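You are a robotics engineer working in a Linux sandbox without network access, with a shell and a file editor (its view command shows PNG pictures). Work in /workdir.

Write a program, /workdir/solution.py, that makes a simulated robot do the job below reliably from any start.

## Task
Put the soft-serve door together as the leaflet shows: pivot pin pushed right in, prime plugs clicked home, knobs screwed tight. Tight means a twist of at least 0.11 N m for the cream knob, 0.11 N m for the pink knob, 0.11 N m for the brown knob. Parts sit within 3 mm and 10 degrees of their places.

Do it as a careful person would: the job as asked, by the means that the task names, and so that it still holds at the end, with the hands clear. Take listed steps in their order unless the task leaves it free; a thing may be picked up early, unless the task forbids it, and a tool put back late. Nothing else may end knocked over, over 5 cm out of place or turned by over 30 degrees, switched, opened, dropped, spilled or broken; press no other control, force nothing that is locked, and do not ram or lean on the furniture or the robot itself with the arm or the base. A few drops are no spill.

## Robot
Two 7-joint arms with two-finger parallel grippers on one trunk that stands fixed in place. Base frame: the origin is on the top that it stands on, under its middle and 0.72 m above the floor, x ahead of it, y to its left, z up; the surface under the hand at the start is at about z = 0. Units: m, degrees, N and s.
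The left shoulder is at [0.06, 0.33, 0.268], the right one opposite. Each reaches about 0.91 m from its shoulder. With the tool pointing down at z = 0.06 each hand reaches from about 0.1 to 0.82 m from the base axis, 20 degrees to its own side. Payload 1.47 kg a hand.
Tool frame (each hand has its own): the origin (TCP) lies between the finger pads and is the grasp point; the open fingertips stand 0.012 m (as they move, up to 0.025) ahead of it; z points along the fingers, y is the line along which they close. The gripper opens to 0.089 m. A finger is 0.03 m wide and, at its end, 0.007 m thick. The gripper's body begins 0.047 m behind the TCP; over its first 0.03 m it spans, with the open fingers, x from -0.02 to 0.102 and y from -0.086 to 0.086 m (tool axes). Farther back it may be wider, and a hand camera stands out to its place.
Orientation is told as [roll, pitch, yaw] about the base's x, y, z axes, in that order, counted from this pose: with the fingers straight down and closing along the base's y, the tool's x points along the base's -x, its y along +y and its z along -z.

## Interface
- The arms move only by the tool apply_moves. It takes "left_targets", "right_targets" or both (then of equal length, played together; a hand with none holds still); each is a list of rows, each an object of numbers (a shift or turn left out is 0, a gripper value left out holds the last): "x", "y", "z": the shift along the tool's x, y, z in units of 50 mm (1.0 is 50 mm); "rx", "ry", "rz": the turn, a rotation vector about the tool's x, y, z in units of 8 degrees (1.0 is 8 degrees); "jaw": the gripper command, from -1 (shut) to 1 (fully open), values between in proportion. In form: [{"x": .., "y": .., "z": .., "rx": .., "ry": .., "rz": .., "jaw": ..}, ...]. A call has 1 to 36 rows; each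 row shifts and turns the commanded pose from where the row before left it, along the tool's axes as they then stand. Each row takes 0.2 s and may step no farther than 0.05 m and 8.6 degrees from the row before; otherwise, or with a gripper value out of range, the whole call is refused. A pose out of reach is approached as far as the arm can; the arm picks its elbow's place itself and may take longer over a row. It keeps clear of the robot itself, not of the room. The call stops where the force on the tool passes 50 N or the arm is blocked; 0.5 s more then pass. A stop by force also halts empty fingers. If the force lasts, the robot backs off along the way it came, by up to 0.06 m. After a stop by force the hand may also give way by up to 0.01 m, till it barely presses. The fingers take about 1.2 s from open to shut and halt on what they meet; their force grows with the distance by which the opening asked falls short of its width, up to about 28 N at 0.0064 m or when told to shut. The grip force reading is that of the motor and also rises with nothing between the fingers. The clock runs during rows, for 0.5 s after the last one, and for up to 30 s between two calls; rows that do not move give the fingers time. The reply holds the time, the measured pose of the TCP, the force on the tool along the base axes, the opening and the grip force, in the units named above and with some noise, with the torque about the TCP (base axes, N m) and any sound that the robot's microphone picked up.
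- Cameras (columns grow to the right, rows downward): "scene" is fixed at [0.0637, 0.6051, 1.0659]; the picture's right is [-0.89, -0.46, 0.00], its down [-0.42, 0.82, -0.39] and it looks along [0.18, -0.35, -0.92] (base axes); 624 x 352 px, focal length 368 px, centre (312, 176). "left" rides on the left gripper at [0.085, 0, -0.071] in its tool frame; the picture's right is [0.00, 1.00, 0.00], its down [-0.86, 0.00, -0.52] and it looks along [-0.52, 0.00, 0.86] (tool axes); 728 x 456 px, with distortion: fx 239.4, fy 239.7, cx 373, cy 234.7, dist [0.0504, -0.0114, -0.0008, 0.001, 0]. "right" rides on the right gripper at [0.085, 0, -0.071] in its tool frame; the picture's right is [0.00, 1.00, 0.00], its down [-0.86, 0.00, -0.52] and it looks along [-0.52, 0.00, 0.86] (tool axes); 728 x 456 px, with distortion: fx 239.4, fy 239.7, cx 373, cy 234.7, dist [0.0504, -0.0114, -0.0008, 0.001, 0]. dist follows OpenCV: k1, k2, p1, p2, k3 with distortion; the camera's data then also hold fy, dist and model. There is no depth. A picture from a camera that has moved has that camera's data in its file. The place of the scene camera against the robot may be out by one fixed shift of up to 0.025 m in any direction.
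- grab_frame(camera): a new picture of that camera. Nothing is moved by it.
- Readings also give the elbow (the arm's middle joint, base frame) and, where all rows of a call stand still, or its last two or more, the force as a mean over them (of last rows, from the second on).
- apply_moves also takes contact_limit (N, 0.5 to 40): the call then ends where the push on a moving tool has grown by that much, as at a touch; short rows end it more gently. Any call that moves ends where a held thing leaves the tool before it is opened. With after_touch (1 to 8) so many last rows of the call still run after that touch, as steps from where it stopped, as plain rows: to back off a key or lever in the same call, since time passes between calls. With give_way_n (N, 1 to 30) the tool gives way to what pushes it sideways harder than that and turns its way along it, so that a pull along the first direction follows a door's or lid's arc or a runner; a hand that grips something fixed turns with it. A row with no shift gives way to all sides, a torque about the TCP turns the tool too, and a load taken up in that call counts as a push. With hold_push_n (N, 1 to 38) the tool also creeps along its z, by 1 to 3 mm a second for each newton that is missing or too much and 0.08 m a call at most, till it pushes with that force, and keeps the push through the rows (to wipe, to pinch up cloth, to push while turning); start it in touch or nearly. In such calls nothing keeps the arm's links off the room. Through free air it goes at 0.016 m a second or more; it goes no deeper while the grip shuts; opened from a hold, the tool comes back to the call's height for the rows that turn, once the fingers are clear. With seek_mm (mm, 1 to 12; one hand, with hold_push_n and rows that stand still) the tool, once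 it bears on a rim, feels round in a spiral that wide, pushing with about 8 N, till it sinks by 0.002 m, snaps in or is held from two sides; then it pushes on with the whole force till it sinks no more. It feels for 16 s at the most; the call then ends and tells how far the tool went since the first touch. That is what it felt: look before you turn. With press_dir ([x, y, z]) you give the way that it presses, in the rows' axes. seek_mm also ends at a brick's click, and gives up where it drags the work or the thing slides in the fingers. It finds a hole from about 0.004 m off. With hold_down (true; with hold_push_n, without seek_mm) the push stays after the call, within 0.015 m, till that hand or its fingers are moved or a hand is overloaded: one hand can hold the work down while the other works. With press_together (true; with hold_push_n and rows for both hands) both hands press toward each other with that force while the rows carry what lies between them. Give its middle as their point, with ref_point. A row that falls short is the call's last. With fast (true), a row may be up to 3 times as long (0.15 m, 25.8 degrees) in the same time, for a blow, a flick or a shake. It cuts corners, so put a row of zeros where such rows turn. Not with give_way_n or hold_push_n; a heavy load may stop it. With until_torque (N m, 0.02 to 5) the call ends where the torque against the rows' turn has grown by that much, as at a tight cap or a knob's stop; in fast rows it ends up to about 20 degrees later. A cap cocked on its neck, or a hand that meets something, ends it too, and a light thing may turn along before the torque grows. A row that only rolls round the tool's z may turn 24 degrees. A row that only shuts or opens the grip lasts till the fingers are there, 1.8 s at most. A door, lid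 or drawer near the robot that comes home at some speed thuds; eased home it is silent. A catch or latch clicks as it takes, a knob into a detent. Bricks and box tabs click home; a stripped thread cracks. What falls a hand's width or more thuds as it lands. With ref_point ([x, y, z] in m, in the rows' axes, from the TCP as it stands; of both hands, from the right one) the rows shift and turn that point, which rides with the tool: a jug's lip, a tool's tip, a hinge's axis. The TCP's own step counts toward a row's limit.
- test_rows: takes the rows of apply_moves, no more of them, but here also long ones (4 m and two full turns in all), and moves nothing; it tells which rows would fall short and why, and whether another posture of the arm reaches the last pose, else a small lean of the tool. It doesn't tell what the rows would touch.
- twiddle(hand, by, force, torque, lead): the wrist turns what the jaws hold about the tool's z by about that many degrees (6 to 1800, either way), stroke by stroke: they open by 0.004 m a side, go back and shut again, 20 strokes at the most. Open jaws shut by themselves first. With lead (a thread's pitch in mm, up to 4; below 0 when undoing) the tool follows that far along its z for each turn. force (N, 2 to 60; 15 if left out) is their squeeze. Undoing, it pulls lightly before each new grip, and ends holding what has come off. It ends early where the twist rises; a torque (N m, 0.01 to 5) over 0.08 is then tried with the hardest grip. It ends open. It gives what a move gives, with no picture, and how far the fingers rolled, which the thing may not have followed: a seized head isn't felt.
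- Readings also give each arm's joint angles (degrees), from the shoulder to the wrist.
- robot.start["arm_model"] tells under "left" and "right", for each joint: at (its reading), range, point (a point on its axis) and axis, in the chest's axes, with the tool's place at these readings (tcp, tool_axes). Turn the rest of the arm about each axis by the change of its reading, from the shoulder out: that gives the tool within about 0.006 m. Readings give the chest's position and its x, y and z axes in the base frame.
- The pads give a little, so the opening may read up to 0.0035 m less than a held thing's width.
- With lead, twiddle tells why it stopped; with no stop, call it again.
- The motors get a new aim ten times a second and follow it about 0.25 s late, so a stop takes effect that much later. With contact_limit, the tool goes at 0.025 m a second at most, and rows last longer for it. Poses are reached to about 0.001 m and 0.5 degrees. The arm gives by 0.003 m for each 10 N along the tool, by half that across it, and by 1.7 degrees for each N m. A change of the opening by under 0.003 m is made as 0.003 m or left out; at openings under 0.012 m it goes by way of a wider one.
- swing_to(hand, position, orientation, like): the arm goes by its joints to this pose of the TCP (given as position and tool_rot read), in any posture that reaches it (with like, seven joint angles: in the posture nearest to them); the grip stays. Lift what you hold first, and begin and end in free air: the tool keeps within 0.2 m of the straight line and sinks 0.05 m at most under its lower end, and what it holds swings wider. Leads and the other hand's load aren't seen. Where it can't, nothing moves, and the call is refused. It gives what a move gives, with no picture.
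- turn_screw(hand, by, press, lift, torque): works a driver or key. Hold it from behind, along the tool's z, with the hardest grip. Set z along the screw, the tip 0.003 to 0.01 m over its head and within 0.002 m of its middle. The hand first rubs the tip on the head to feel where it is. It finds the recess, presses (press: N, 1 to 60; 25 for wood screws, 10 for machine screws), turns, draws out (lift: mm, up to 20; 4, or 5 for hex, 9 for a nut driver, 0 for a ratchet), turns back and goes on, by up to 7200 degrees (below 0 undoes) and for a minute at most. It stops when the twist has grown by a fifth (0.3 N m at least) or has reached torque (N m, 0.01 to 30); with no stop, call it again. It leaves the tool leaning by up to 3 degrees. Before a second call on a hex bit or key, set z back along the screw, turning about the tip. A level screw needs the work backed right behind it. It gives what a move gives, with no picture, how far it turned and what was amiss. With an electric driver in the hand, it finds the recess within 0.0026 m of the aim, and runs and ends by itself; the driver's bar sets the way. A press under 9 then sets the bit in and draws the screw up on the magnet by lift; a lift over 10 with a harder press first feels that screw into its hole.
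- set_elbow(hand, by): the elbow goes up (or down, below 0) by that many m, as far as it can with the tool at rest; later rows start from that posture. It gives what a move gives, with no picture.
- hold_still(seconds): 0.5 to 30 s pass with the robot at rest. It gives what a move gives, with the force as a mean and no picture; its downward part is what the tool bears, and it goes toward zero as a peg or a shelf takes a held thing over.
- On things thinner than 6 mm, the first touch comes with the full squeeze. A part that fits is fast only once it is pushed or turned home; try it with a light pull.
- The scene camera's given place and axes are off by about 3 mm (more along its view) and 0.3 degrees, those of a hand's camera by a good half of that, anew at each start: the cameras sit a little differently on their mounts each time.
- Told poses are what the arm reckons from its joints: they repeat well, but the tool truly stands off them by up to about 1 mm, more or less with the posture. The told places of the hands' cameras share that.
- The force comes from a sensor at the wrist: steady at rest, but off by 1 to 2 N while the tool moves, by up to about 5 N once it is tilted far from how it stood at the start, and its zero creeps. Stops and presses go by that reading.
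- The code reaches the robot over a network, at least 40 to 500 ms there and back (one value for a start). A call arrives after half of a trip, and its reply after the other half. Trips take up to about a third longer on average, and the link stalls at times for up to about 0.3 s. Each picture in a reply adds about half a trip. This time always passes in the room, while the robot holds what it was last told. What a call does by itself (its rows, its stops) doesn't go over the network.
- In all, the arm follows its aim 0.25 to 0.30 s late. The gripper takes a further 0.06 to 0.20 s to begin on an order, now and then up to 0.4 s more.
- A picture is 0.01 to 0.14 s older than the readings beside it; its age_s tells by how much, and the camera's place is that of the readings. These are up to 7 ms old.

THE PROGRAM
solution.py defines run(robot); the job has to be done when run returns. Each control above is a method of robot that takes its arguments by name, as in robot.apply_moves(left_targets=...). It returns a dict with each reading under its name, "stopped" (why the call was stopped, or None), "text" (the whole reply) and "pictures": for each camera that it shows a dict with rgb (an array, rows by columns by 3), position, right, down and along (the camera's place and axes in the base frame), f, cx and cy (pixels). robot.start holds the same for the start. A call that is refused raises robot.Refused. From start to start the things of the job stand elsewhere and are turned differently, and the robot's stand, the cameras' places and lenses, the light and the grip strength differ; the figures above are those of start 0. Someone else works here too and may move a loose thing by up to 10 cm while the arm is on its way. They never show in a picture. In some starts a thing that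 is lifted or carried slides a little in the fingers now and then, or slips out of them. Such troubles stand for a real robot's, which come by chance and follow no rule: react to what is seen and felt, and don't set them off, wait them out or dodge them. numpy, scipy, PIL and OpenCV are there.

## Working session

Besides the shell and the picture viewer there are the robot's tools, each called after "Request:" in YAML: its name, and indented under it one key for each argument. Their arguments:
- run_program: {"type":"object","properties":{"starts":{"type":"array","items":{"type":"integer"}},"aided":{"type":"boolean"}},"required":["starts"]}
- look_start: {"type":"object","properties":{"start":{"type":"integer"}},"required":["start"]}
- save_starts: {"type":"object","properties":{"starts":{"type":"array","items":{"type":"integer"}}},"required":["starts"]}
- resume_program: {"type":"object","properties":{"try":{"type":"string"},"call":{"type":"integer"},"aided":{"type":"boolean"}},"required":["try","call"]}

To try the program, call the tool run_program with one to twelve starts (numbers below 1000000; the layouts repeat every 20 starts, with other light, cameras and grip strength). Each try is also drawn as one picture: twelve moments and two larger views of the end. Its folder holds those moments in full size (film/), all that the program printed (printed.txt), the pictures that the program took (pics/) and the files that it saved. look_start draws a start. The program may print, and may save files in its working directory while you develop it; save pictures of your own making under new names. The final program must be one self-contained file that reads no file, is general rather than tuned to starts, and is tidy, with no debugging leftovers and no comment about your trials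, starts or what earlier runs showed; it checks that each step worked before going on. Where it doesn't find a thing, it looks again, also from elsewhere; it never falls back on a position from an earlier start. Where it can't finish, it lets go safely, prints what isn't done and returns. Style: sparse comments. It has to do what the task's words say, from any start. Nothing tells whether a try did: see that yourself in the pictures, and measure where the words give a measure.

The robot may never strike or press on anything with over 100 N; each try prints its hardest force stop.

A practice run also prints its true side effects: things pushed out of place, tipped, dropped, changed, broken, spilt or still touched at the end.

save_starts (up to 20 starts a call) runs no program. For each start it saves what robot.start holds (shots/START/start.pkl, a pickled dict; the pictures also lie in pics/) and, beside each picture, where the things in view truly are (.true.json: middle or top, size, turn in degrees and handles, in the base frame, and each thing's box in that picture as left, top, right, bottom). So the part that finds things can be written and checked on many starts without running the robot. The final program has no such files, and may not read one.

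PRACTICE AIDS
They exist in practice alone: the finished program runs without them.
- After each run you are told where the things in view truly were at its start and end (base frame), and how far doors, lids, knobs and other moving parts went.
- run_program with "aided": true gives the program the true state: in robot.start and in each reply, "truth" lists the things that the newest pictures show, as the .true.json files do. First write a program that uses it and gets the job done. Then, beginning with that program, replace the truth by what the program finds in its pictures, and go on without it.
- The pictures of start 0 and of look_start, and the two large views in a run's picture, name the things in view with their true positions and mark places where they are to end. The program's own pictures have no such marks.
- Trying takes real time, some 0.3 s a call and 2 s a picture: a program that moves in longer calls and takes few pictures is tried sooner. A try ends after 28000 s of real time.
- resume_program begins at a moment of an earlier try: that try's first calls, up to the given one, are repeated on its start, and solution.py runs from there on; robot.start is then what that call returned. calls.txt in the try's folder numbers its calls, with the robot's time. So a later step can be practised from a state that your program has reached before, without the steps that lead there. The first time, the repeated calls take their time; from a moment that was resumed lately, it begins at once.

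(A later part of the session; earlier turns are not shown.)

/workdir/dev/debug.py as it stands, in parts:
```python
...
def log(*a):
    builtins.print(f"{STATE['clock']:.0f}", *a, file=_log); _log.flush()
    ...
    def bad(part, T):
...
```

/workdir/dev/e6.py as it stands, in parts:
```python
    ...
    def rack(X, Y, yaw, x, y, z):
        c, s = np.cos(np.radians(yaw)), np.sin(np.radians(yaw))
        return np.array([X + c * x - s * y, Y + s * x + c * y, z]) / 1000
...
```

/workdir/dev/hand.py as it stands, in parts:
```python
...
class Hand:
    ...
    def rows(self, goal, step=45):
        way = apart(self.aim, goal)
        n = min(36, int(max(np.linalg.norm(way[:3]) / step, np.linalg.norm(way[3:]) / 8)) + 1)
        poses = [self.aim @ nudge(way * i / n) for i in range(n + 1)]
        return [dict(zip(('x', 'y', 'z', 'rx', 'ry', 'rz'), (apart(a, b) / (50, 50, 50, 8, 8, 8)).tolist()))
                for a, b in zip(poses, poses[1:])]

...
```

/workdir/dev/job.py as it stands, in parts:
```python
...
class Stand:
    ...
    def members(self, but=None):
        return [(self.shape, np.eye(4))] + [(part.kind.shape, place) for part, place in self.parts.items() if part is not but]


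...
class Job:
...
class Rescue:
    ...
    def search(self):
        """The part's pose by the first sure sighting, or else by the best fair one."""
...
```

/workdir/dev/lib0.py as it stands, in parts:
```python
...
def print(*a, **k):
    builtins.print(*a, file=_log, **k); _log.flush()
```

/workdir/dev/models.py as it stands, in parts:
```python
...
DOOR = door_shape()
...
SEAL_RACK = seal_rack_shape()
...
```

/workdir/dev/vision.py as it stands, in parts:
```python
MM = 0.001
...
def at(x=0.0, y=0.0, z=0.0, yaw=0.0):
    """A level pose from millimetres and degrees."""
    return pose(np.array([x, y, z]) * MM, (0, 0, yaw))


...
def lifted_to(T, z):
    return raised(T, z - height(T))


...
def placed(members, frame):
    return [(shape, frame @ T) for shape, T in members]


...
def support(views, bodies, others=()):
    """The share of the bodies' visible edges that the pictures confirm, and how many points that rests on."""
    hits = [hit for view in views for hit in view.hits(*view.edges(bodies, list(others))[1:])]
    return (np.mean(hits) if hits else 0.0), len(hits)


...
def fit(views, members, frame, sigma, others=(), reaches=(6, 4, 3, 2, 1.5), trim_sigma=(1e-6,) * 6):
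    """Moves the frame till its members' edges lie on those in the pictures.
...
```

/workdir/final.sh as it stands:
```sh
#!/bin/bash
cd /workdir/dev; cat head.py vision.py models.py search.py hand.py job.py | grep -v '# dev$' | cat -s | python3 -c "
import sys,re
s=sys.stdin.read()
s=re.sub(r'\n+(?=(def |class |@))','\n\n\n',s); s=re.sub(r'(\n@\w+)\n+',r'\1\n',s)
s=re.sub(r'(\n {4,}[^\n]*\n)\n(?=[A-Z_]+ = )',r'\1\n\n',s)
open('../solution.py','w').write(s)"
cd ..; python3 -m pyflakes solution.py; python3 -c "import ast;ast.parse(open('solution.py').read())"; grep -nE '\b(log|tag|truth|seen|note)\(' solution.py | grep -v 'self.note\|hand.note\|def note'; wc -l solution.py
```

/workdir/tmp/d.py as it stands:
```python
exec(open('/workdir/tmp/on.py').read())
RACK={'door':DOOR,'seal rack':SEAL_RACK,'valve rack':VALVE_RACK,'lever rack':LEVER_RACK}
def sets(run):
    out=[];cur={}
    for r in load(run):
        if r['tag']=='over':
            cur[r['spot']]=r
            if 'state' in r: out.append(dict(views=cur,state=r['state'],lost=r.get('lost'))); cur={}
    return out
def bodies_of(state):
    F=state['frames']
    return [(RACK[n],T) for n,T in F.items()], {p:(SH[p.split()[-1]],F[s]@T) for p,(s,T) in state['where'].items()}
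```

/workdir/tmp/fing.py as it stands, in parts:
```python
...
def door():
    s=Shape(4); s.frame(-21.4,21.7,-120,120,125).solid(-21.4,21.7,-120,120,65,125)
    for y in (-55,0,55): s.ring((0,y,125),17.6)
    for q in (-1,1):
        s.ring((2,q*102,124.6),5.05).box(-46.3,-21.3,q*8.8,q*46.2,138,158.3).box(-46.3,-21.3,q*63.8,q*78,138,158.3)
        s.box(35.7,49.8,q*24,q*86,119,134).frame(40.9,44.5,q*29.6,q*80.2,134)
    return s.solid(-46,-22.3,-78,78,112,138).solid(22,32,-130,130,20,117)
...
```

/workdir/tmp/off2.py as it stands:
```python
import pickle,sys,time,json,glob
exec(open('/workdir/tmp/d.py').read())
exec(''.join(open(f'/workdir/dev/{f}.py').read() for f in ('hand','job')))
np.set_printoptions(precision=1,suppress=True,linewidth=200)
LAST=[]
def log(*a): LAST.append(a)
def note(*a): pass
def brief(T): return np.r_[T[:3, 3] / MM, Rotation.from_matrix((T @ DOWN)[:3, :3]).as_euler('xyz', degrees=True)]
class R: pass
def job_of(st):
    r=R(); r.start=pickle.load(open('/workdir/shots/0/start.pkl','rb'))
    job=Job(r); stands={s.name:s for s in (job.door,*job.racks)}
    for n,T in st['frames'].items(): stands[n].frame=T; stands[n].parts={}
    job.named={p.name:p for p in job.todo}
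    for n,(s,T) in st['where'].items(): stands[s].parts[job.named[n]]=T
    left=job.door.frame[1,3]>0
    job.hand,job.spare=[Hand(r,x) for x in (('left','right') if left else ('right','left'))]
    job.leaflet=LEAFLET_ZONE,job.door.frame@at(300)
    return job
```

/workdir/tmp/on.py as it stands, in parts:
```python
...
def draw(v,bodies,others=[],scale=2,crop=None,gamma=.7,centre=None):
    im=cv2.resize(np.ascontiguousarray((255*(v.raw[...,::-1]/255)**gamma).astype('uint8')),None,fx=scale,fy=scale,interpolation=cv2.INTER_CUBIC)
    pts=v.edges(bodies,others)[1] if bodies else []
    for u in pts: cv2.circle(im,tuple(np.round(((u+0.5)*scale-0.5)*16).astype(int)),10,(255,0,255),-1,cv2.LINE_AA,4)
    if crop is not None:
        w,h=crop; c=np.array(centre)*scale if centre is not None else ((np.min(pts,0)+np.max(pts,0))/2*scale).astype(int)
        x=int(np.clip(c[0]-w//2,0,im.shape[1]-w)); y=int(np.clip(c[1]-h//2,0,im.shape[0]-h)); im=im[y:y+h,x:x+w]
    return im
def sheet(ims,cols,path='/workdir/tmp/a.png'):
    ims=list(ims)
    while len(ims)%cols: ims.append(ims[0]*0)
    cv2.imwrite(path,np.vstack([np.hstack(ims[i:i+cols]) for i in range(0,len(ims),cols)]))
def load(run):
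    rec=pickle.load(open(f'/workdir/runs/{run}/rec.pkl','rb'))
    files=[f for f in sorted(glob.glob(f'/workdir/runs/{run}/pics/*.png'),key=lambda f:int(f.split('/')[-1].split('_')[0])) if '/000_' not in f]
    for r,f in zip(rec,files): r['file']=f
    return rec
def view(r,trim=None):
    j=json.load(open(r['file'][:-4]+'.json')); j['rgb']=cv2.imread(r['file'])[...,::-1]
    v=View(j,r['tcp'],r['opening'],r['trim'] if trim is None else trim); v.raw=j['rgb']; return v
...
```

View /workdir/runs/058_start159/film.png

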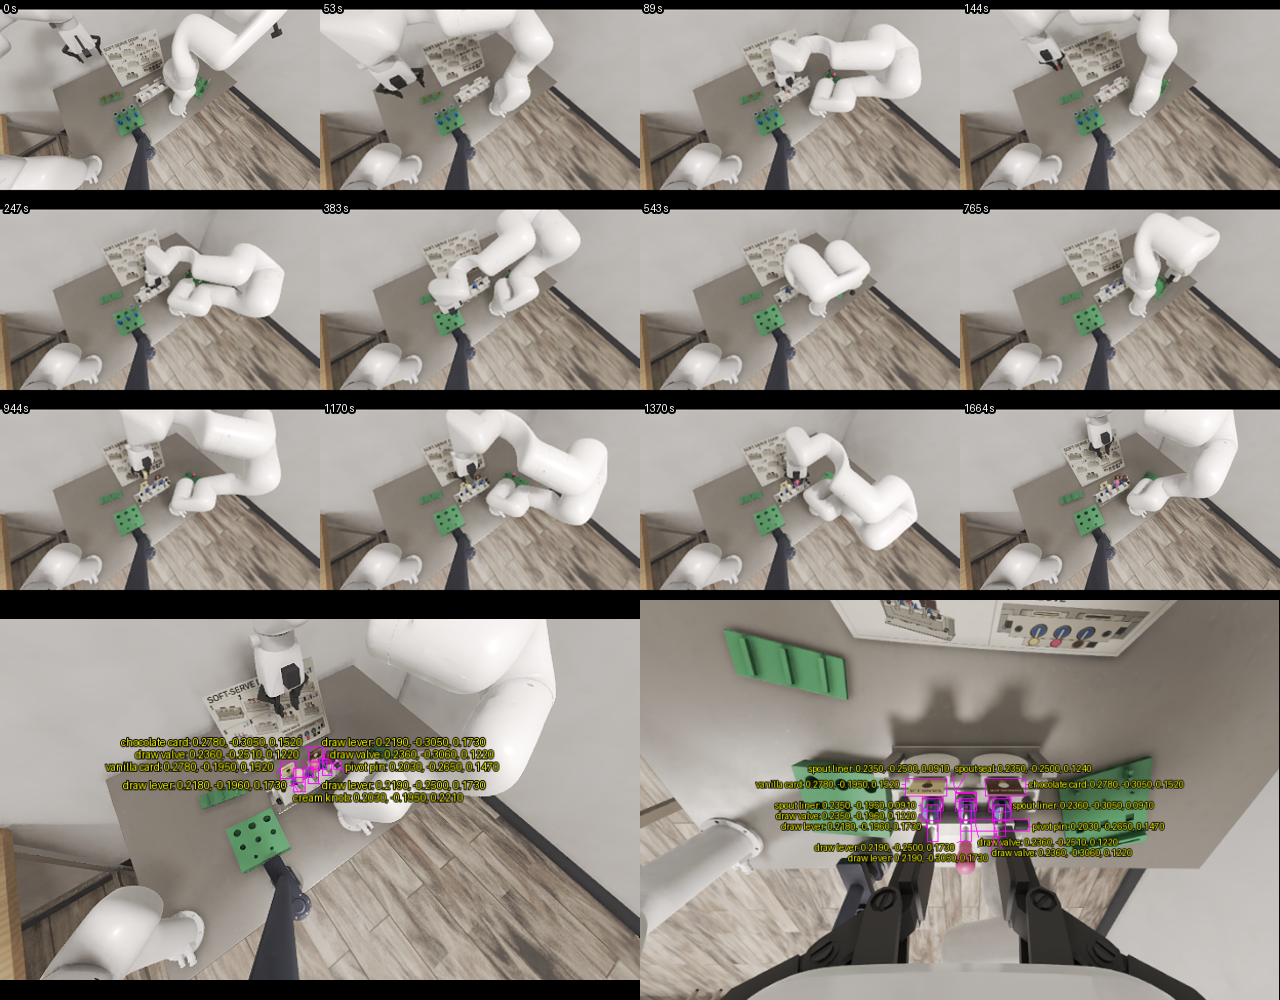

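```bash
cd /workdir; for d in runs/05[368]_*; do echo -n "$(grep -c ' FIND' $d/log.txt) "; done; echo; grep -h 'twiddle\|tighten' runs/058_start150/log.txt | grep -i 'torque' | cut -c1-420 | head -4
```

```text
5 5 5 5 5 5 5 5 6 15 11 5 5 5 5 6 5 5 5 13 5 6 8 5 5 5 5 5 5 5 5 5 5 5 5 6 
995     tighten<mount<fit_part [204.  304.8 246.6   0.   -0.4 142. ] w 37.9 0.1 F [0.0, 0.7, -0.6] q [ 17 -74  -4 161  -4  93 -22] fingers rolled: 70.0 | strokes: 3 | stopped: the twist at the wrist rose to the torque asked for
1241     tighten<mount<fit_part [203.4 249.9 246.3   0.    0.1 119.4] w 37.7 0.1 F [-0.1, 0.8, -0.6] q [ 31 -69  -1 160  -1  89 -30] fingers rolled: 90.0 | strokes: 3 | stopped: the twist at the wrist rose to the torque asked for
1491     tighten<mount<fit_part [203.2 195.3 245.5  -0.2  -0.1 107. ] w 38.4 0.0 F [0.1, 0.7, -0.9] q [ 40 -60   3 158   2  83 -32] fingers rolled: 90.0 | strokes: 3 | stopped: the twist at the wrist rose to the torque asked for
```

```bash
cd /workdir; ./final.sh; sed -n '150,215p;275,445p' solution.py
```

```text
1704 solution.py
        o = eye / MM
        d = points / MM - o
        d[np.abs(d) < 1e-9] = 1e-9
        hidden = np.zeros(len(points), bool)
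        for lo, hi in self.boxes:
            a, b = (lo - grow - o) / d, (hi + grow - o) / d
            near, far = np.minimum(a, b).max(1), np.maximum(a, b).min(1)
            hidden |= (near < far) & (near < 1) & (far > 0)
        dd = d[:, 0] ** 2 + d[:, 1] ** 2
        for x, y, r, z0, z1 in self.drums:
            mid = -(d[:, :2] @ (o[:2] - (x, y))) / dd
            gap = mid ** 2 - (np.sum((o[:2] - (x, y)) ** 2) - (r + grow) ** 2) / dd
            half = np.sqrt(np.maximum(gap, 0))
            a, b = (z0 - grow - o[2]) / d[:, 2], (z1 + grow - o[2]) / d[:, 2]
            near, far = np.maximum(mid - half, np.minimum(a, b)), np.minimum(mid + half, np.maximum(a, b))
            hidden |= (gap > 0) & (near < far) & (near < 1) & (far > 0)
        return hidden

    def gaps(self, points, upright=False):
        """How far (mm) each point stays from the solids. The room under upright ones can't be reached and counts as solid."""
        p, gaps, below = points / MM, [np.full(len(points), 99.0)], 999 * upright
        for lo, hi in self.boxes:
            gaps.append(np.sqrt(np.square(p - p.clip(lo - below * Z, hi)) @ (1, 1, 1)))
        for x, y, r, z0, z1 in self.drums:
            across, along = np.hypot(p[:, 0] - x, p[:, 1] - y) - r, np.maximum(z0 - below - p[:, 2], p[:, 2] - z1)
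            gaps.append(np.hypot(np.maximum(across, 0), np.maximum(along, 0)))
        return np.min(gaps, 0)


def reach_of_tips(opening):
    """How far the fingertips stand ahead of the TCP (mm) at this opening (mm)."""
    return 12 + np.sqrt(55 ** 2 - (opening / 2 - 8.9) ** 2) - 42.04


def hand_shape(opening):
    half, tip = opening / 2, reach_of_tips(opening)
    shape = Shape().solid(-30, 30, -90, 90, -90, -49)
    for s in (-1, 1):
        shape.solid(-16, 16, s * (half + 0.2), s * (half + 9), tip - 45, tip)
        shape.solid(-14, 14, s * (half + 1), s * (half + 14), tip - 60, tip - 17)
        shape.solid(-20, 20, s * (half + 1), s * 90, -75, tip - 43)
    return shape


@lru_cache
def hand_outline(opening):
    """Points (m) on the hand's underside: those of the fingers, and those of the rest."""
    half, tip = opening / 2, reach_of_tips(opening)
    fingers = Shape()
    body = Shape(5).frame(-26, 30, -53, 53, -46).frame(-34, 34, -54, 54, -80).frame(-58, -34, -18, 18, -82).frame(72, 112, -20, 20, -66)
    for z in (-130, -180, -230):
        body.ring((0, 0, z), 48)
    for s in (-1, 1):
        fingers.frame(-15.5, 15.5, s * half, s * (half + 7.5), tip).frame(-15.5, 15.5, s * half, s * (half + 13), tip - 12)
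        fingers.frame(-16, 16, s * half, s * (half + 17), tip - 45)
        for x in (-7, 7):
            body.line((x, s * (half + 17), tip - 45), (x, s * (56 + 0.45 * opening), -36 - 0.25 * opening))
    return fingers.marks[:, :3] * MM, body.marks[:, :3] * MM


class View:
    """One picture of a hand camera, with the hand's state when it was taken."""

    def __init__(self, pic, tcp, opening, trim):
        self.rgb = cv2.GaussianBlur(pic['rgb'].astype(np.float32) / 255, (0, 0), 0.6)
        u, _, vt = np.linalg.svd(np.c_[pic['right'], pic['down'], pic['along']])

    def edges(self, bodies, others):
        """The bodies' edge points that show here, with their pixels and normals."""
        points, tangents = [], []
        for shape, T in bodies:
            p, t, real = shape.edges(carry(inv(T), self.eye[:3, 3]))
            points.append(carry(T, p[real]))
            tangents.append(t[real] @ T[:3, :3].T)
        points, tangents = np.vstack(points), np.vstack(tangents)
        uv = self.project(points)
        normal = (self.project(points + tangents * 1e-4) - uv)[:, ::-1] * (1, -1)
        length = np.linalg.norm(normal, axis=1)
        keep = self.inside(uv) & (length > 0.02) & (carry(inv(self.eye), points)[:, 2] > 0.03)
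        keep &= ~self.covered(points, bodies + others)
        return points[keep], uv[keep], normal[keep] / length[keep, None]

    def nearest_edges(self, uv, normal, reach):
        """For each point, the offset (px) of the likeliest edge within reach, and its strength from 0 to 1."""
        s = np.arange(-reach - 0.5, reach + 0.51, 0.5)
        g = self.contrast(uv, normal, s)
        peaks = (g[:, 1:-1] >= g[:, :-2]) & (g[:, 1:-1] > g[:, 2:])
        merit = peaks * np.sqrt(g[:, 1:-1]) * np.exp(-0.5 * (s[1:-1] / (0.6 * reach)) ** 2)
        k, i = merit.argmax(1) + 1, np.arange(len(uv))
        a, b, c = g[i, k - 1], g[i, k], g[i, k + 1]
        found = peaks.any(1)
        return found * (s[k] + 0.25 * (a - c) / np.minimum(a - 2 * b + c, -1e-9)), found * np.clip((b - 0.03) / 0.08, 0, 1)

    def hits(self, uv, normal):
        """For each point, how surely an edge runs through it, from 0 to 1."""
        if not len(uv):
            return np.zeros(0)
        offset, strength = self.nearest_edges(uv, normal, 2)
        return np.minimum(2 * strength, 1) / (1 + (offset / 1.1) ** 4)


def placed(members, frame):
    return [(shape, frame @ T) for shape, T in members]


def clearance(points, bodies):
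    return min(shape.gaps(carry(inv(T), points)).min() for shape, T in bodies)


def support(views, bodies, others=()):
    """The share of the bodies' visible edges that the pictures confirm, and how many points that rests on."""
    hits = [hit for view in views for hit in view.hits(*view.edges(bodies, list(others))[1:])]
    return (np.mean(hits) if hits else 0.0), len(hits)


def held_support(views, shape, T):
    """The share of a held shape's edges that show in all views."""
    _, uv, normal = views[0].edges([(shape, T)], [])
    return np.min([view.hits(uv, normal) for view in views], 0).sum() / (len(uv) + 5)


def explained(views, shape, T):
    """How much of the pictures a held shape accounts for, going mostly by the edges that run across them."""
    _, uv, normal = views[0].edges([(shape, T)], [])
    return (np.min([view.hits(uv, normal) for view in views], 0) - 0.25) @ (1 + 2 * np.abs(normal[:, 1]))


def scan(views, shape, moved, values, others=()):
    """How well the shape shows at the pose moved(value), for each value, going by the edges that shift with it.

    An edge has to show at the same pixels in all views, as those of a held thing do while the background changes.
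    """
    view, scores = views[0], []
    for value in values:
        T = moved(value)
        points, uv, normal = view.edges([(shape, T)], list(others))
        shift = view.project(carry(moved(value + 1) @ inv(T), points)) - uv
        weight = np.clip(np.abs((shift * normal).sum(1)) / 0.4, 0, 1) ** 2
        scores.append(np.min([v.hits(uv, normal) for v in views], 0) @ weight / (weight.sum() + 1))
    return np.array(scores)


def fit(views, members, frame, sigma, others=(), reaches=(6, 4, 3, 2, 1.5), trim_sigma=(1e-6,) * 6):
    """Moves the frame till its members' edges lie on those in the pictures.

    sigma is how far it may be off, as for nudge. With trim_sigma the camera's seat on its mount is found too.
    """
    start, trim = frame, np.eye(4)
    prior = 1 / np.square(np.r_[sigma, trim_sigma])
    steps = [nudge(0.01 * e) for e in np.eye(6)]
    for reach in reaches:
        rows = [np.zeros((0, 14))]
        for view in views:
            points, uv, normal = view.edges(placed(members, frame), list(others))
            if len(uv):
                own, seen = carry(inv(frame), points), carry(inv(view.eye), points)
                moved = [view.project(carry(frame @ D, own)) for D in steps] + [view.pixels(carry(inv(D), seen)) for D in steps]
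                rows.append(np.c_[(((np.array(moved) - uv) * normal).sum(2) / 0.01).T, np.transpose(view.nearest_edges(uv, normal, reach))])
        rows = np.vstack(rows)
        J, offset, strength = rows[:, :12], rows[:, 12], rows[:, 13]
        step, drift = np.zeros(12), np.r_[apart(start, frame), apart(np.eye(4), trim)]
        for _ in range(8):
            weight = strength / (1 + ((offset - J @ step) / (0.25 * reach)) ** 2)
            step = np.linalg.solve(J.T @ (J * weight[:, None]) + np.diag(prior), J.T @ (weight * offset) - prior * drift)
        frame, trim = frame @ nudge(step[:6]), trim @ nudge(step[6:])
        for view in views:
            view.eye = view.eye @ nudge(step[6:])
    return frame, trim


def greenness(rgb):
    r, g, b = np.moveaxis(rgb, -1, 0)
    return np.clip(((g - np.maximum(r, b)) / (g + 0.04) - 0.06) / 0.1, 0, 1)


def redness(rgb):
    r, g, b = np.moveaxis(rgb, -1, 0)
    return np.clip(((r - np.maximum(g, b)) / (r + 0.04) - 0.2) / 0.15, 0, 1)


def directions(image, weight=1, blur=0.8):
    """An image's edges, as a map for each of eight directions across them, counted from its first axis."""
    dx, dy = np.gradient(image / (cv2.blur(image.mean(2), (5, 5))[..., None] + 0.25), axis=(0, 1))
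    tensor = (dx * dx - dy * dy).sum(2) + 2j * (dx * dy).sum(2)
    strength = weight * np.minimum(np.sqrt(np.abs(tensor)) / 0.07, 1)
    return np.array([cv2.GaussianBlur(np.float32(strength * np.cos(np.angle(tensor) - k * np.pi / 4)), (0, 0), blur) for k in range(8)])


def plan_edges(views, grid, z):
    """The pictures' edges laid on the plane at height z: a map for each of eight directions, and one of greenness."""
    maps, green, count = 0, 0, 0
    points = np.c_[grid.reshape(-1, 2), np.full(grid[..., 0].size, z * MM)]
    for view in views:
        uv = view.project(points).reshape(grid.shape)
        ahead = (carry(inv(view.eye), points)[:, 2] > 0.03).reshape(grid.shape[:2])
        seen = view.inside(uv) * ahead * view.sample(uv, view.clear_pixels())
        top = view.sample(uv)
        maps = maps + seen * directions(top)
        green, count = green + seen * greenness(top), count + seen
    return (maps / np.maximum(count, 1)).astype(np.float32), (green / np.maximum(count, 1)).astype(np.float32)


def locate(views, members, middle, span, yaws, plate=None, cell=2 * MM):
    """The level poses within span of middle at which the members' upper edges match best.

    plate is a green face (x0, x1, y0, y1, z) that has to show there too.
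    """
    marks = np.vstack([np.c_[carry(T, s.marks[:, :3] * MM), s.marks[:, 3:] @ T[:3, :3].T] for s, T in members])
    marks = marks[np.abs(marks[:, 5]) < 0.01]
    marks = marks[::len(marks) // 500 + 1]
    pad = int(np.linalg.norm(marks[:, :2], axis=1).max() / cell) + 2
    nx, ny = (np.array(span) / cell).astype(int)
    grid = middle + cell * np.moveaxis(np.mgrid[-nx - pad:nx + pad + 1, -ny - pad:ny + pad + 1], 0, -1)
    levels = np.round(marks[:, 2] / MM / 2) * 2
    maps = {z: plan_edges(views, grid, z)[0] for z in np.unique(levels)}
    green = plan_edges(views, grid, plate[4])[1] if plate else None

    def window(image, point):
        i, j = np.round(point[:2] / cell).astype(int) + pad
        return image[i:i + 2 * nx + 1, j:j + 2 * ny + 1]

    found = []
    for yaw in yaws:
        turn = at(yaw=yaw)
        across = np.round((np.degrees(np.arctan2(marks[:, 4], marks[:, 3])) + yaw + 90) / 22.5).astype(int) % 8
        score = sum(window(maps[z][k], p) for z, k, p in zip(levels, across, carry(turn, marks[:, :3]))) / len(marks)
        if plate:
            spots = [(x * MM, y * MM, 0) for x in np.linspace(*plate[:2], 9)[1::2] for y in np.linspace(*plate[2:4], 13)[1::2]]
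            score *= np.minimum(sum(window(green, p) for p in carry(turn, spots)) / len(spots) / 0.5, 1)
        i, j = np.unravel_index(score.argmax(), score.shape)
        found.append((score[i, j], pose((*grid[i + pad, j + pad], 0)) @ turn))
    return sorted(found, key=lambda f: -f[0])[:3]


def door_shape():
    s = Shape(4).frame(-21.4, 21.7, -120, 120, 125).solid(-21.4, 21.7, -120, 120, 65, 125)
    for y in (-55, 0, 55):
python3.13: No module named pyflakes
```

```bash
cd /workdir; cat > tmp/c27.py <<'E'
import glob,re,numpy as np
n=0
for f in sorted(glob.glob('/workdir/runs/0[3-5]*_start*/log.txt')):
    first={}; n+=1
    for l in open(f):
        m=re.match(r'(\d+) FIND (\w+ ?\w*) \[(.*?)\]',l)
        if m:
            v=np.array(m[3].split(),float)
            if m[2] in first and np.abs(v-first[m[2]])[:2].max()>8: print(f.split('/')[3],l[:70].strip(),first[m[2]])
            first[m[2]]=v
        m=re.match(r'(\d+) REFIT \[(.*?)\] \[([\d.]+)',l)
        if m and (np.abs(np.array(m[2].split(),float)[:2]).max()>6 or float(m[3])<0.5): print(f.split('/')[3],l[:100].strip())
print(n)
E
python3 tmp/c27.py | cut -c1-170 | tail -40
```

```text
042_start54 198 REFIT [-0.1 -0.3 -0.1 -0.  -0.   0. ] [0.49, 749.0] [0.05, 145.0] at [136.7 177.9   6.9  18.6] (
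046_start122 761 REFIT [-4.3  6.3  0.8  0.   0.  -1.5] [0.75, 996.0] [0.88, 59.0] at [236.2 -90.3  15.1 -27.4] (a
046_start122 1542 REFIT [-0.   0.1  0.3  0.  -0.   0.1] [0.49, 756.0] [0.58, 71.0] at [ 25.7 495.4  19.    6.6] N
047_start68 336 FIND seal rack [386.6 499.7  -0.3  -3.6] [(np.float64(0.54), 282), [380.2 467.4  -1.3  -4.3]
146
```

```bash
cd /workdir; cat > tmp/c28.py <<'E'
import glob,re,numpy as np,collections
D=collections.defaultdict(list)
for f in sorted(glob.glob('/workdir/runs/0[3-5]*_start*/log.txt')):
    s=int(re.search(r'start(\d+)',f)[1]); got={}
    for l in open(f):
        m=re.match(r'(\d+) FIND (\w+ ?\w*) \[(.*?)\]',l)
        if m: got[m[2]]=np.array(m[3].split(),float)
        if 'CAL' in l: break
    for k,v in got.items(): D[s%20,k].append((f.split('/')[3],v))
for k,L in sorted(D.items()):
    med=np.median([v for _,v in L],0)
    for n,v in L:
        if np.abs(v-med)[:2].max()>6: print(k,n,v,med)
E
python3 tmp/c28.py; grep -n -B12 -A3 '^336 FIND' runs/047_start68/log.txt | cut -c1-200
```

```text
(3, 'lever rack') 056_start143 [166.8 -70.2  -2.   15.6] [168.4 -76.7  -5.3  16. ]
(3, 'lever rack') 057_start143 [167.  -70.   -1.6  15.5] [168.4 -76.7  -5.3  16. ]
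221-322 RED 359 [0.1 1.4]
222-324     move<insert [374.4 468.5  58.8  -0.1 -14.8  -4.3] w 20.0 1.3 F [-0.2, 0.7, -0.7] q [-18  -8  -5 164  28  13 126] 
223-324     picture 56
224-324 HELD low [-1.4  0.6  0.7] 128 3
225-325     move<insert [372.1 467.7  54.6  -0.1 -14.8  -4.3] w 19.5 2.4 F [0.3, 0.2, -0.2] q [-17  -8  -5 164  30  12 125] 
226-327     move<insert [372.3 468.   43.6   0.  -14.7  -4.3] w 20.0 2.2 F [0.0, 0.3, 0.3] q [-14  -5  -7 164  36  10 120] stopped in row 8 (left hand): CONTACT
227-327 LEFT 0.3
228-329     jaws<insert [372.2 468.   43.6   0.  -14.7  -4.3] w 39.5 0.1 F [0.0, 0.4, 0.2] q [-14  -5  -7 164  36  10 119] 
229-331     move<rise [370.9 467.9 329.7   0.1 -14.8  -4.2] w 39.5 0.0 F [-0.5, 0.2, -0.2] q [-30 -38   1 137   9  69 144] 
230-332     jaws<retrieve [371.3 467.9 329.8   0.  -14.7  -4.2] w 88.5 0.0 F [0.0, 0.3, -0.3] q [-30 -38   1 137   9  69 144] 
231-336     swing<travel<refind [ 440.7  467.6  330.     0.1   -0.1 -179.9] w 88.5 0.2 F [-0.6, 0.3, -0.4] q [-18 -14  -1 115   0  79 -20] 
232-336     picture 57
233:336 FIND seal rack [386.6 499.7  -0.3  -3.6] [(np.float64(0.54), 282), (np.float64(0.54), 282), (np.float64(0.56), 282)]
234-339     swing<travel<close_ups [386.1 500.  329.8   0.    0.2 137.4] w 88.5 0.1 F [-0.5, 0.6, -1.2] q [-26 -22  -2 122   0  80 -70] 
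235-340     move<travel [387.1 499.4 160.8   0.2   0.1 137.4] w 88.5 0.0 F [-0.2, 0.5, -0.4] q [-25 -14  -3 144  -1  51 -70] 
236-340     picture 58
```

```bash
cd /workdir; grep -E 'FIND|REFIT' runs/047_start68/log.txt | cut -c1-150; cat > tmp/c29.py <<'E'
exec(open('/workdir/tmp/off2.py').read())
R_=load('047_start68'); v=view(R_[57])
sheet([draw(v,[(SEAL_RACK,at(386.6,499.7,0,-3.6))],scale=1),draw(v,[(SEAL_RACK,at(380.2,467.4,0,-4.3))],scale=1)],2)
E
python3 tmp/c29.py
```

```text
6 FIND door [237.3 250.6  -1.   -0.1] [(np.float64(0.67), 647), (np.float64(0.67), 647), (np.float64(0.67), 647)]
6 FIND seal rack [382.8 468.2   0.6  -4.9] [(np.float64(0.88), 434), (np.float64(0.88), 434), (np.float64(0.88), 434)]
6 FIND valve rack [ 73.3 525.5  -0.6   0.7] [(np.float64(0.78), 938), (np.float64(0.13), 1069), (np.float64(0.14), 1072)]
6 FIND lever rack [218.8 -84.1  -1.9   2. ] [(np.float64(0.58), 2751), (np.float64(0.57), 2754), (np.float64(0.58), 2752)]
30 FIND lever rack [216.6 -84.2   0.2   2.2] [(np.float64(0.84), 1226), (np.float64(0.84), 1226), (np.float64(0.85), 1226)]
52 REFIT [-2.9 -1.9 -0.6  0.  -0.   0.1] [0.82, 444.0] [1.0, 76.0] at [384.3 521.4  19.   -4.7] (array([384., 522.,  21.]), -95.0, 0)
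57 REFIT [-0.  -0.3 -0.2  0.  -0.  -0. ] [0.67, 425.0] [0.84, 76.0] at [384.3 521.1  18.8  -4.8] (array([384., 522.,  21.]), -95.0, 0)
81 REFIT [-0.4  0.3  0.2 -0.  -0.  -0. ] [0.8, 368.0] [1.0, 76.0] at [379.3 466.6  19.   -4.8] (array([379., 467.,  21.]), -95.0, 0)
86 REFIT [ 0.5 -0.2 -0.  -0.  -0.   0.2] [0.73, 351.0] [0.88, 76.0] at [379.8 466.4  18.9  -4.6] (array([379., 467.,  21.]), -95.0, 0)
96 FIND seal rack [379.8 466.9  -1.   -4.6] [(np.float64(0.75), 286), (np.float64(0.75), 286), (np.float64(0.75), 286)]
208 FIND seal rack [380.2 467.4  -1.3  -4.3] [(np.float64(0.67), 286), (np.float64(0.67), 286), (np.float64(0.67), 286)]
336 FIND seal rack [386.6 499.7  -0.3  -3.6] [(np.float64(0.54), 282), (np.float64(0.54), 282), (np.float64(0.56), 282)]
473 FIND seal rack [386.7 500.5  -0.3  -3.6] [(np.float64(0.52), 288), (np.float64(0.54), 287), (np.float64(0.52), 288)]
600 FIND seal rack [385.9 500.6  -0.4  -3. ] [(np.float64(0.52), 286), (np.float64(0.52), 287), (np.float64(0.52), 287)]
752 FIND seal rack [387.3 500.5  -0.6  -3.7] [(np.float64(0.53), 287), (np.float64(0.54), 286), (np.float64(0.53), 288)]
908 FIND seal rack [386.5 500.6  -0.5  -3.7] [(np.float64(0.53), 288), (np.float64(0.54), 286), (np.float64(0.53), 288)]
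1044 FIND seal rack [386.8 500.9   0.   -3.6] [(np.float64(0.53), 287), (np.float64(0.54), 287), (np.float64(0.52), 288)]
```

View /workdir/tmp/a.png

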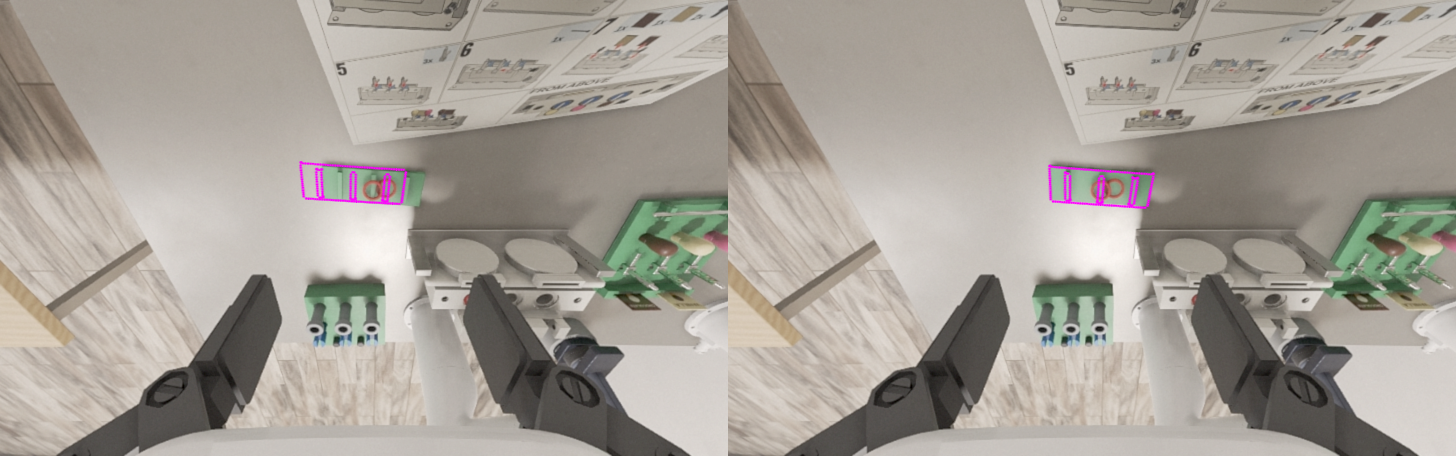

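```bash
cd /workdir; cat > tmp/c30.py <<'E'
exec(open('/workdir/tmp/off2.py').read())
rng=np.random.default_rng(0); rows=[]
for run in ('058_start148','058_start149','058_start154','058_start156'):
    R_=load(run); door=next(r['frame'] for r in R_ if r['tag']=='cal')
    r0=R(); r0.start=pickle.load(open('/workdir/shots/0/start.pkl','rb')); job=Job(r0); job.door.frame=door
    named={p.name:p for p in job.todo}; last=None
    for r in R_:
        if r['tag']!='rack' or r['part']==last: continue
        last=r['part']; part=named[last]; rack=part.rack; v=view(r)
        part.slot=r['slot']; rack.parts={named[n]:named[n].slot for n in r['present']}
        if part.sort in('card','knob'): rack.parts={p:T for p,T in rack.parts.items() if p is part or np.abs(T-part.slot).max()>.01}
        for k in range(8):
            d=rng.uniform(4,100); a=rng.uniform(0,6.28); yaw=rng.choice((0,rng.uniform(-15,15)))
            sh=(d*np.cos(a),d*np.sin(a)) if k<6 else (rng.normal(0,3),rng.choice((-1,1))*rng.normal(55,4))
            F=r['frame']@at(*sh,0,yaw*(k<6)); others=[(DOOR,door)]
            frame=fit([v],rack.members(),lifted_to(F,0),(6,6,.4,.02,.02,3),others,(10,7,4,3,2,1.5))[0]
            share=support([v],placed(rack.members(),frame),others)[0]
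            own=support([v],[(part.kind.shape,frame@part.slot)],others+placed(rack.members(),frame))[0]
            err=np.linalg.norm((frame@part.slot-r['frame']@part.slot)[:3,3])/MM
            rows.append((part.sort,k>=6,np.hypot(*sh),err,share,own))
pickle.dump(rows,open('tmp/c30.pkl','wb'))
for s in ('seal','liner','valve','lever','pin','card','plug','knob'):
    for per in (False,True):
        A=np.array([r[2:] for r in rows if r[0]==s and r[1]==per]); bad=A[A[:,1]>2]; good=A[A[:,1]<=2]
        print(s,per,len(A),'good',len(good),good[:,2].min().round(2) if len(good) else '','bad accepted',[(round(b[1]),round(b[2],2),round(b[3],2)) for b in bad.tolist() if b[2]>=.4][:9])
E
time python3 tmp/c30.py; grep -h REFIT runs/05[368]*/log.txt | sed -E 's/.*\] \[([0-9.]+), [0-9.]+\] \[([0-9.]+),.*/\1/' | sort -n | uniq -c | head -20 | tr '\n' ' '
```

```text
seal False 72 good 2 0.8 bad accepted [(7, 0.4, 0.29), (5, 0.45, 0.41), (8, 0.46, 0.23)]
seal True 24 good 0  bad accepted [(55, 0.5, 0.0), (55, 0.5, 0.0), (55, 0.4, 0.01), (55, 0.51, 0.0), (55, 0.51, 0.99), (55, 0.42, 0.99), (55, 0.42, 0.99), (55, 0.54, 0.0), (55, 0.54, 1.0)]
liner False 72 good 6 0.28 bad accepted []
liner True 24 good 0  bad accepted [(55, 0.42, 0.81), (55, 0.44, 0.11), (55, 0.44, 0.75), (55, 0.42, 0.12), (55, 0.42, 0.12), (55, 0.5, 0.0), (55, 0.44, 0.76), (55, 0.44, 0.76), (55, 0.44, 0.0)]
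valve False 72 good 0  bad accepted []
valve True 24 good 0  bad accepted [(55, 0.49, 0.0), (55, 0.43, 0.76), (55, 0.56, 0.78), (55, 0.46, 0.81), (55, 0.5, 0.0)]
lever False 72 good 0  bad accepted []
lever True 24 good 0  bad accepted []
pin False 24 good 0  bad accepted []
pin True 8 good 0  bad accepted [(55, 0.41, 0.41), (55, 0.41, 0.44)]
card False 48 good 3 0.78 bad accepted [(55, 0.5, 0.83)]
card True 16 good 0  bad accepted [(55, 0.43, 0.29), (55, 0.5, 0.84), (55, 0.43, 0.35), (56, 0.51, 0.88), (55, 0.55, 0.55), (55, 0.52, 0.85), (55, 0.52, 0.86), (55, 0.61, 0.58), (56, 0.47, 0.3)]
plug False 48 good 5 0.88 bad accepted [(18, 0.44, 0.09)]
plug True 16 good 0  bad accepted [(56, 0.45, 0.0), (56, 0.44, 0.81)]
knob False 72 good 10 0.87 bad accepted []
knob True 24 good 0  bad accepted [(55, 0.43, 0.97), (55, 0.42, 0.91), (55, 0.42, 0.91), (55, 0.4, 0.82), (55, 0.4, 0.82)]
      2 0.61       5 0.62       6 0.63      16 0.64      12 0.65      17 0.66      29 0.67      33 0.68      31 0.69      31 0.7      28 0.71      36 0.72      43 0.73      37 0.74      56 0.75      51 0.76      49 0.77      63 0.78      62 0.79      82 0.8 
real	0m38.859s
user	0m38.808s
sys	0m0.257s
```

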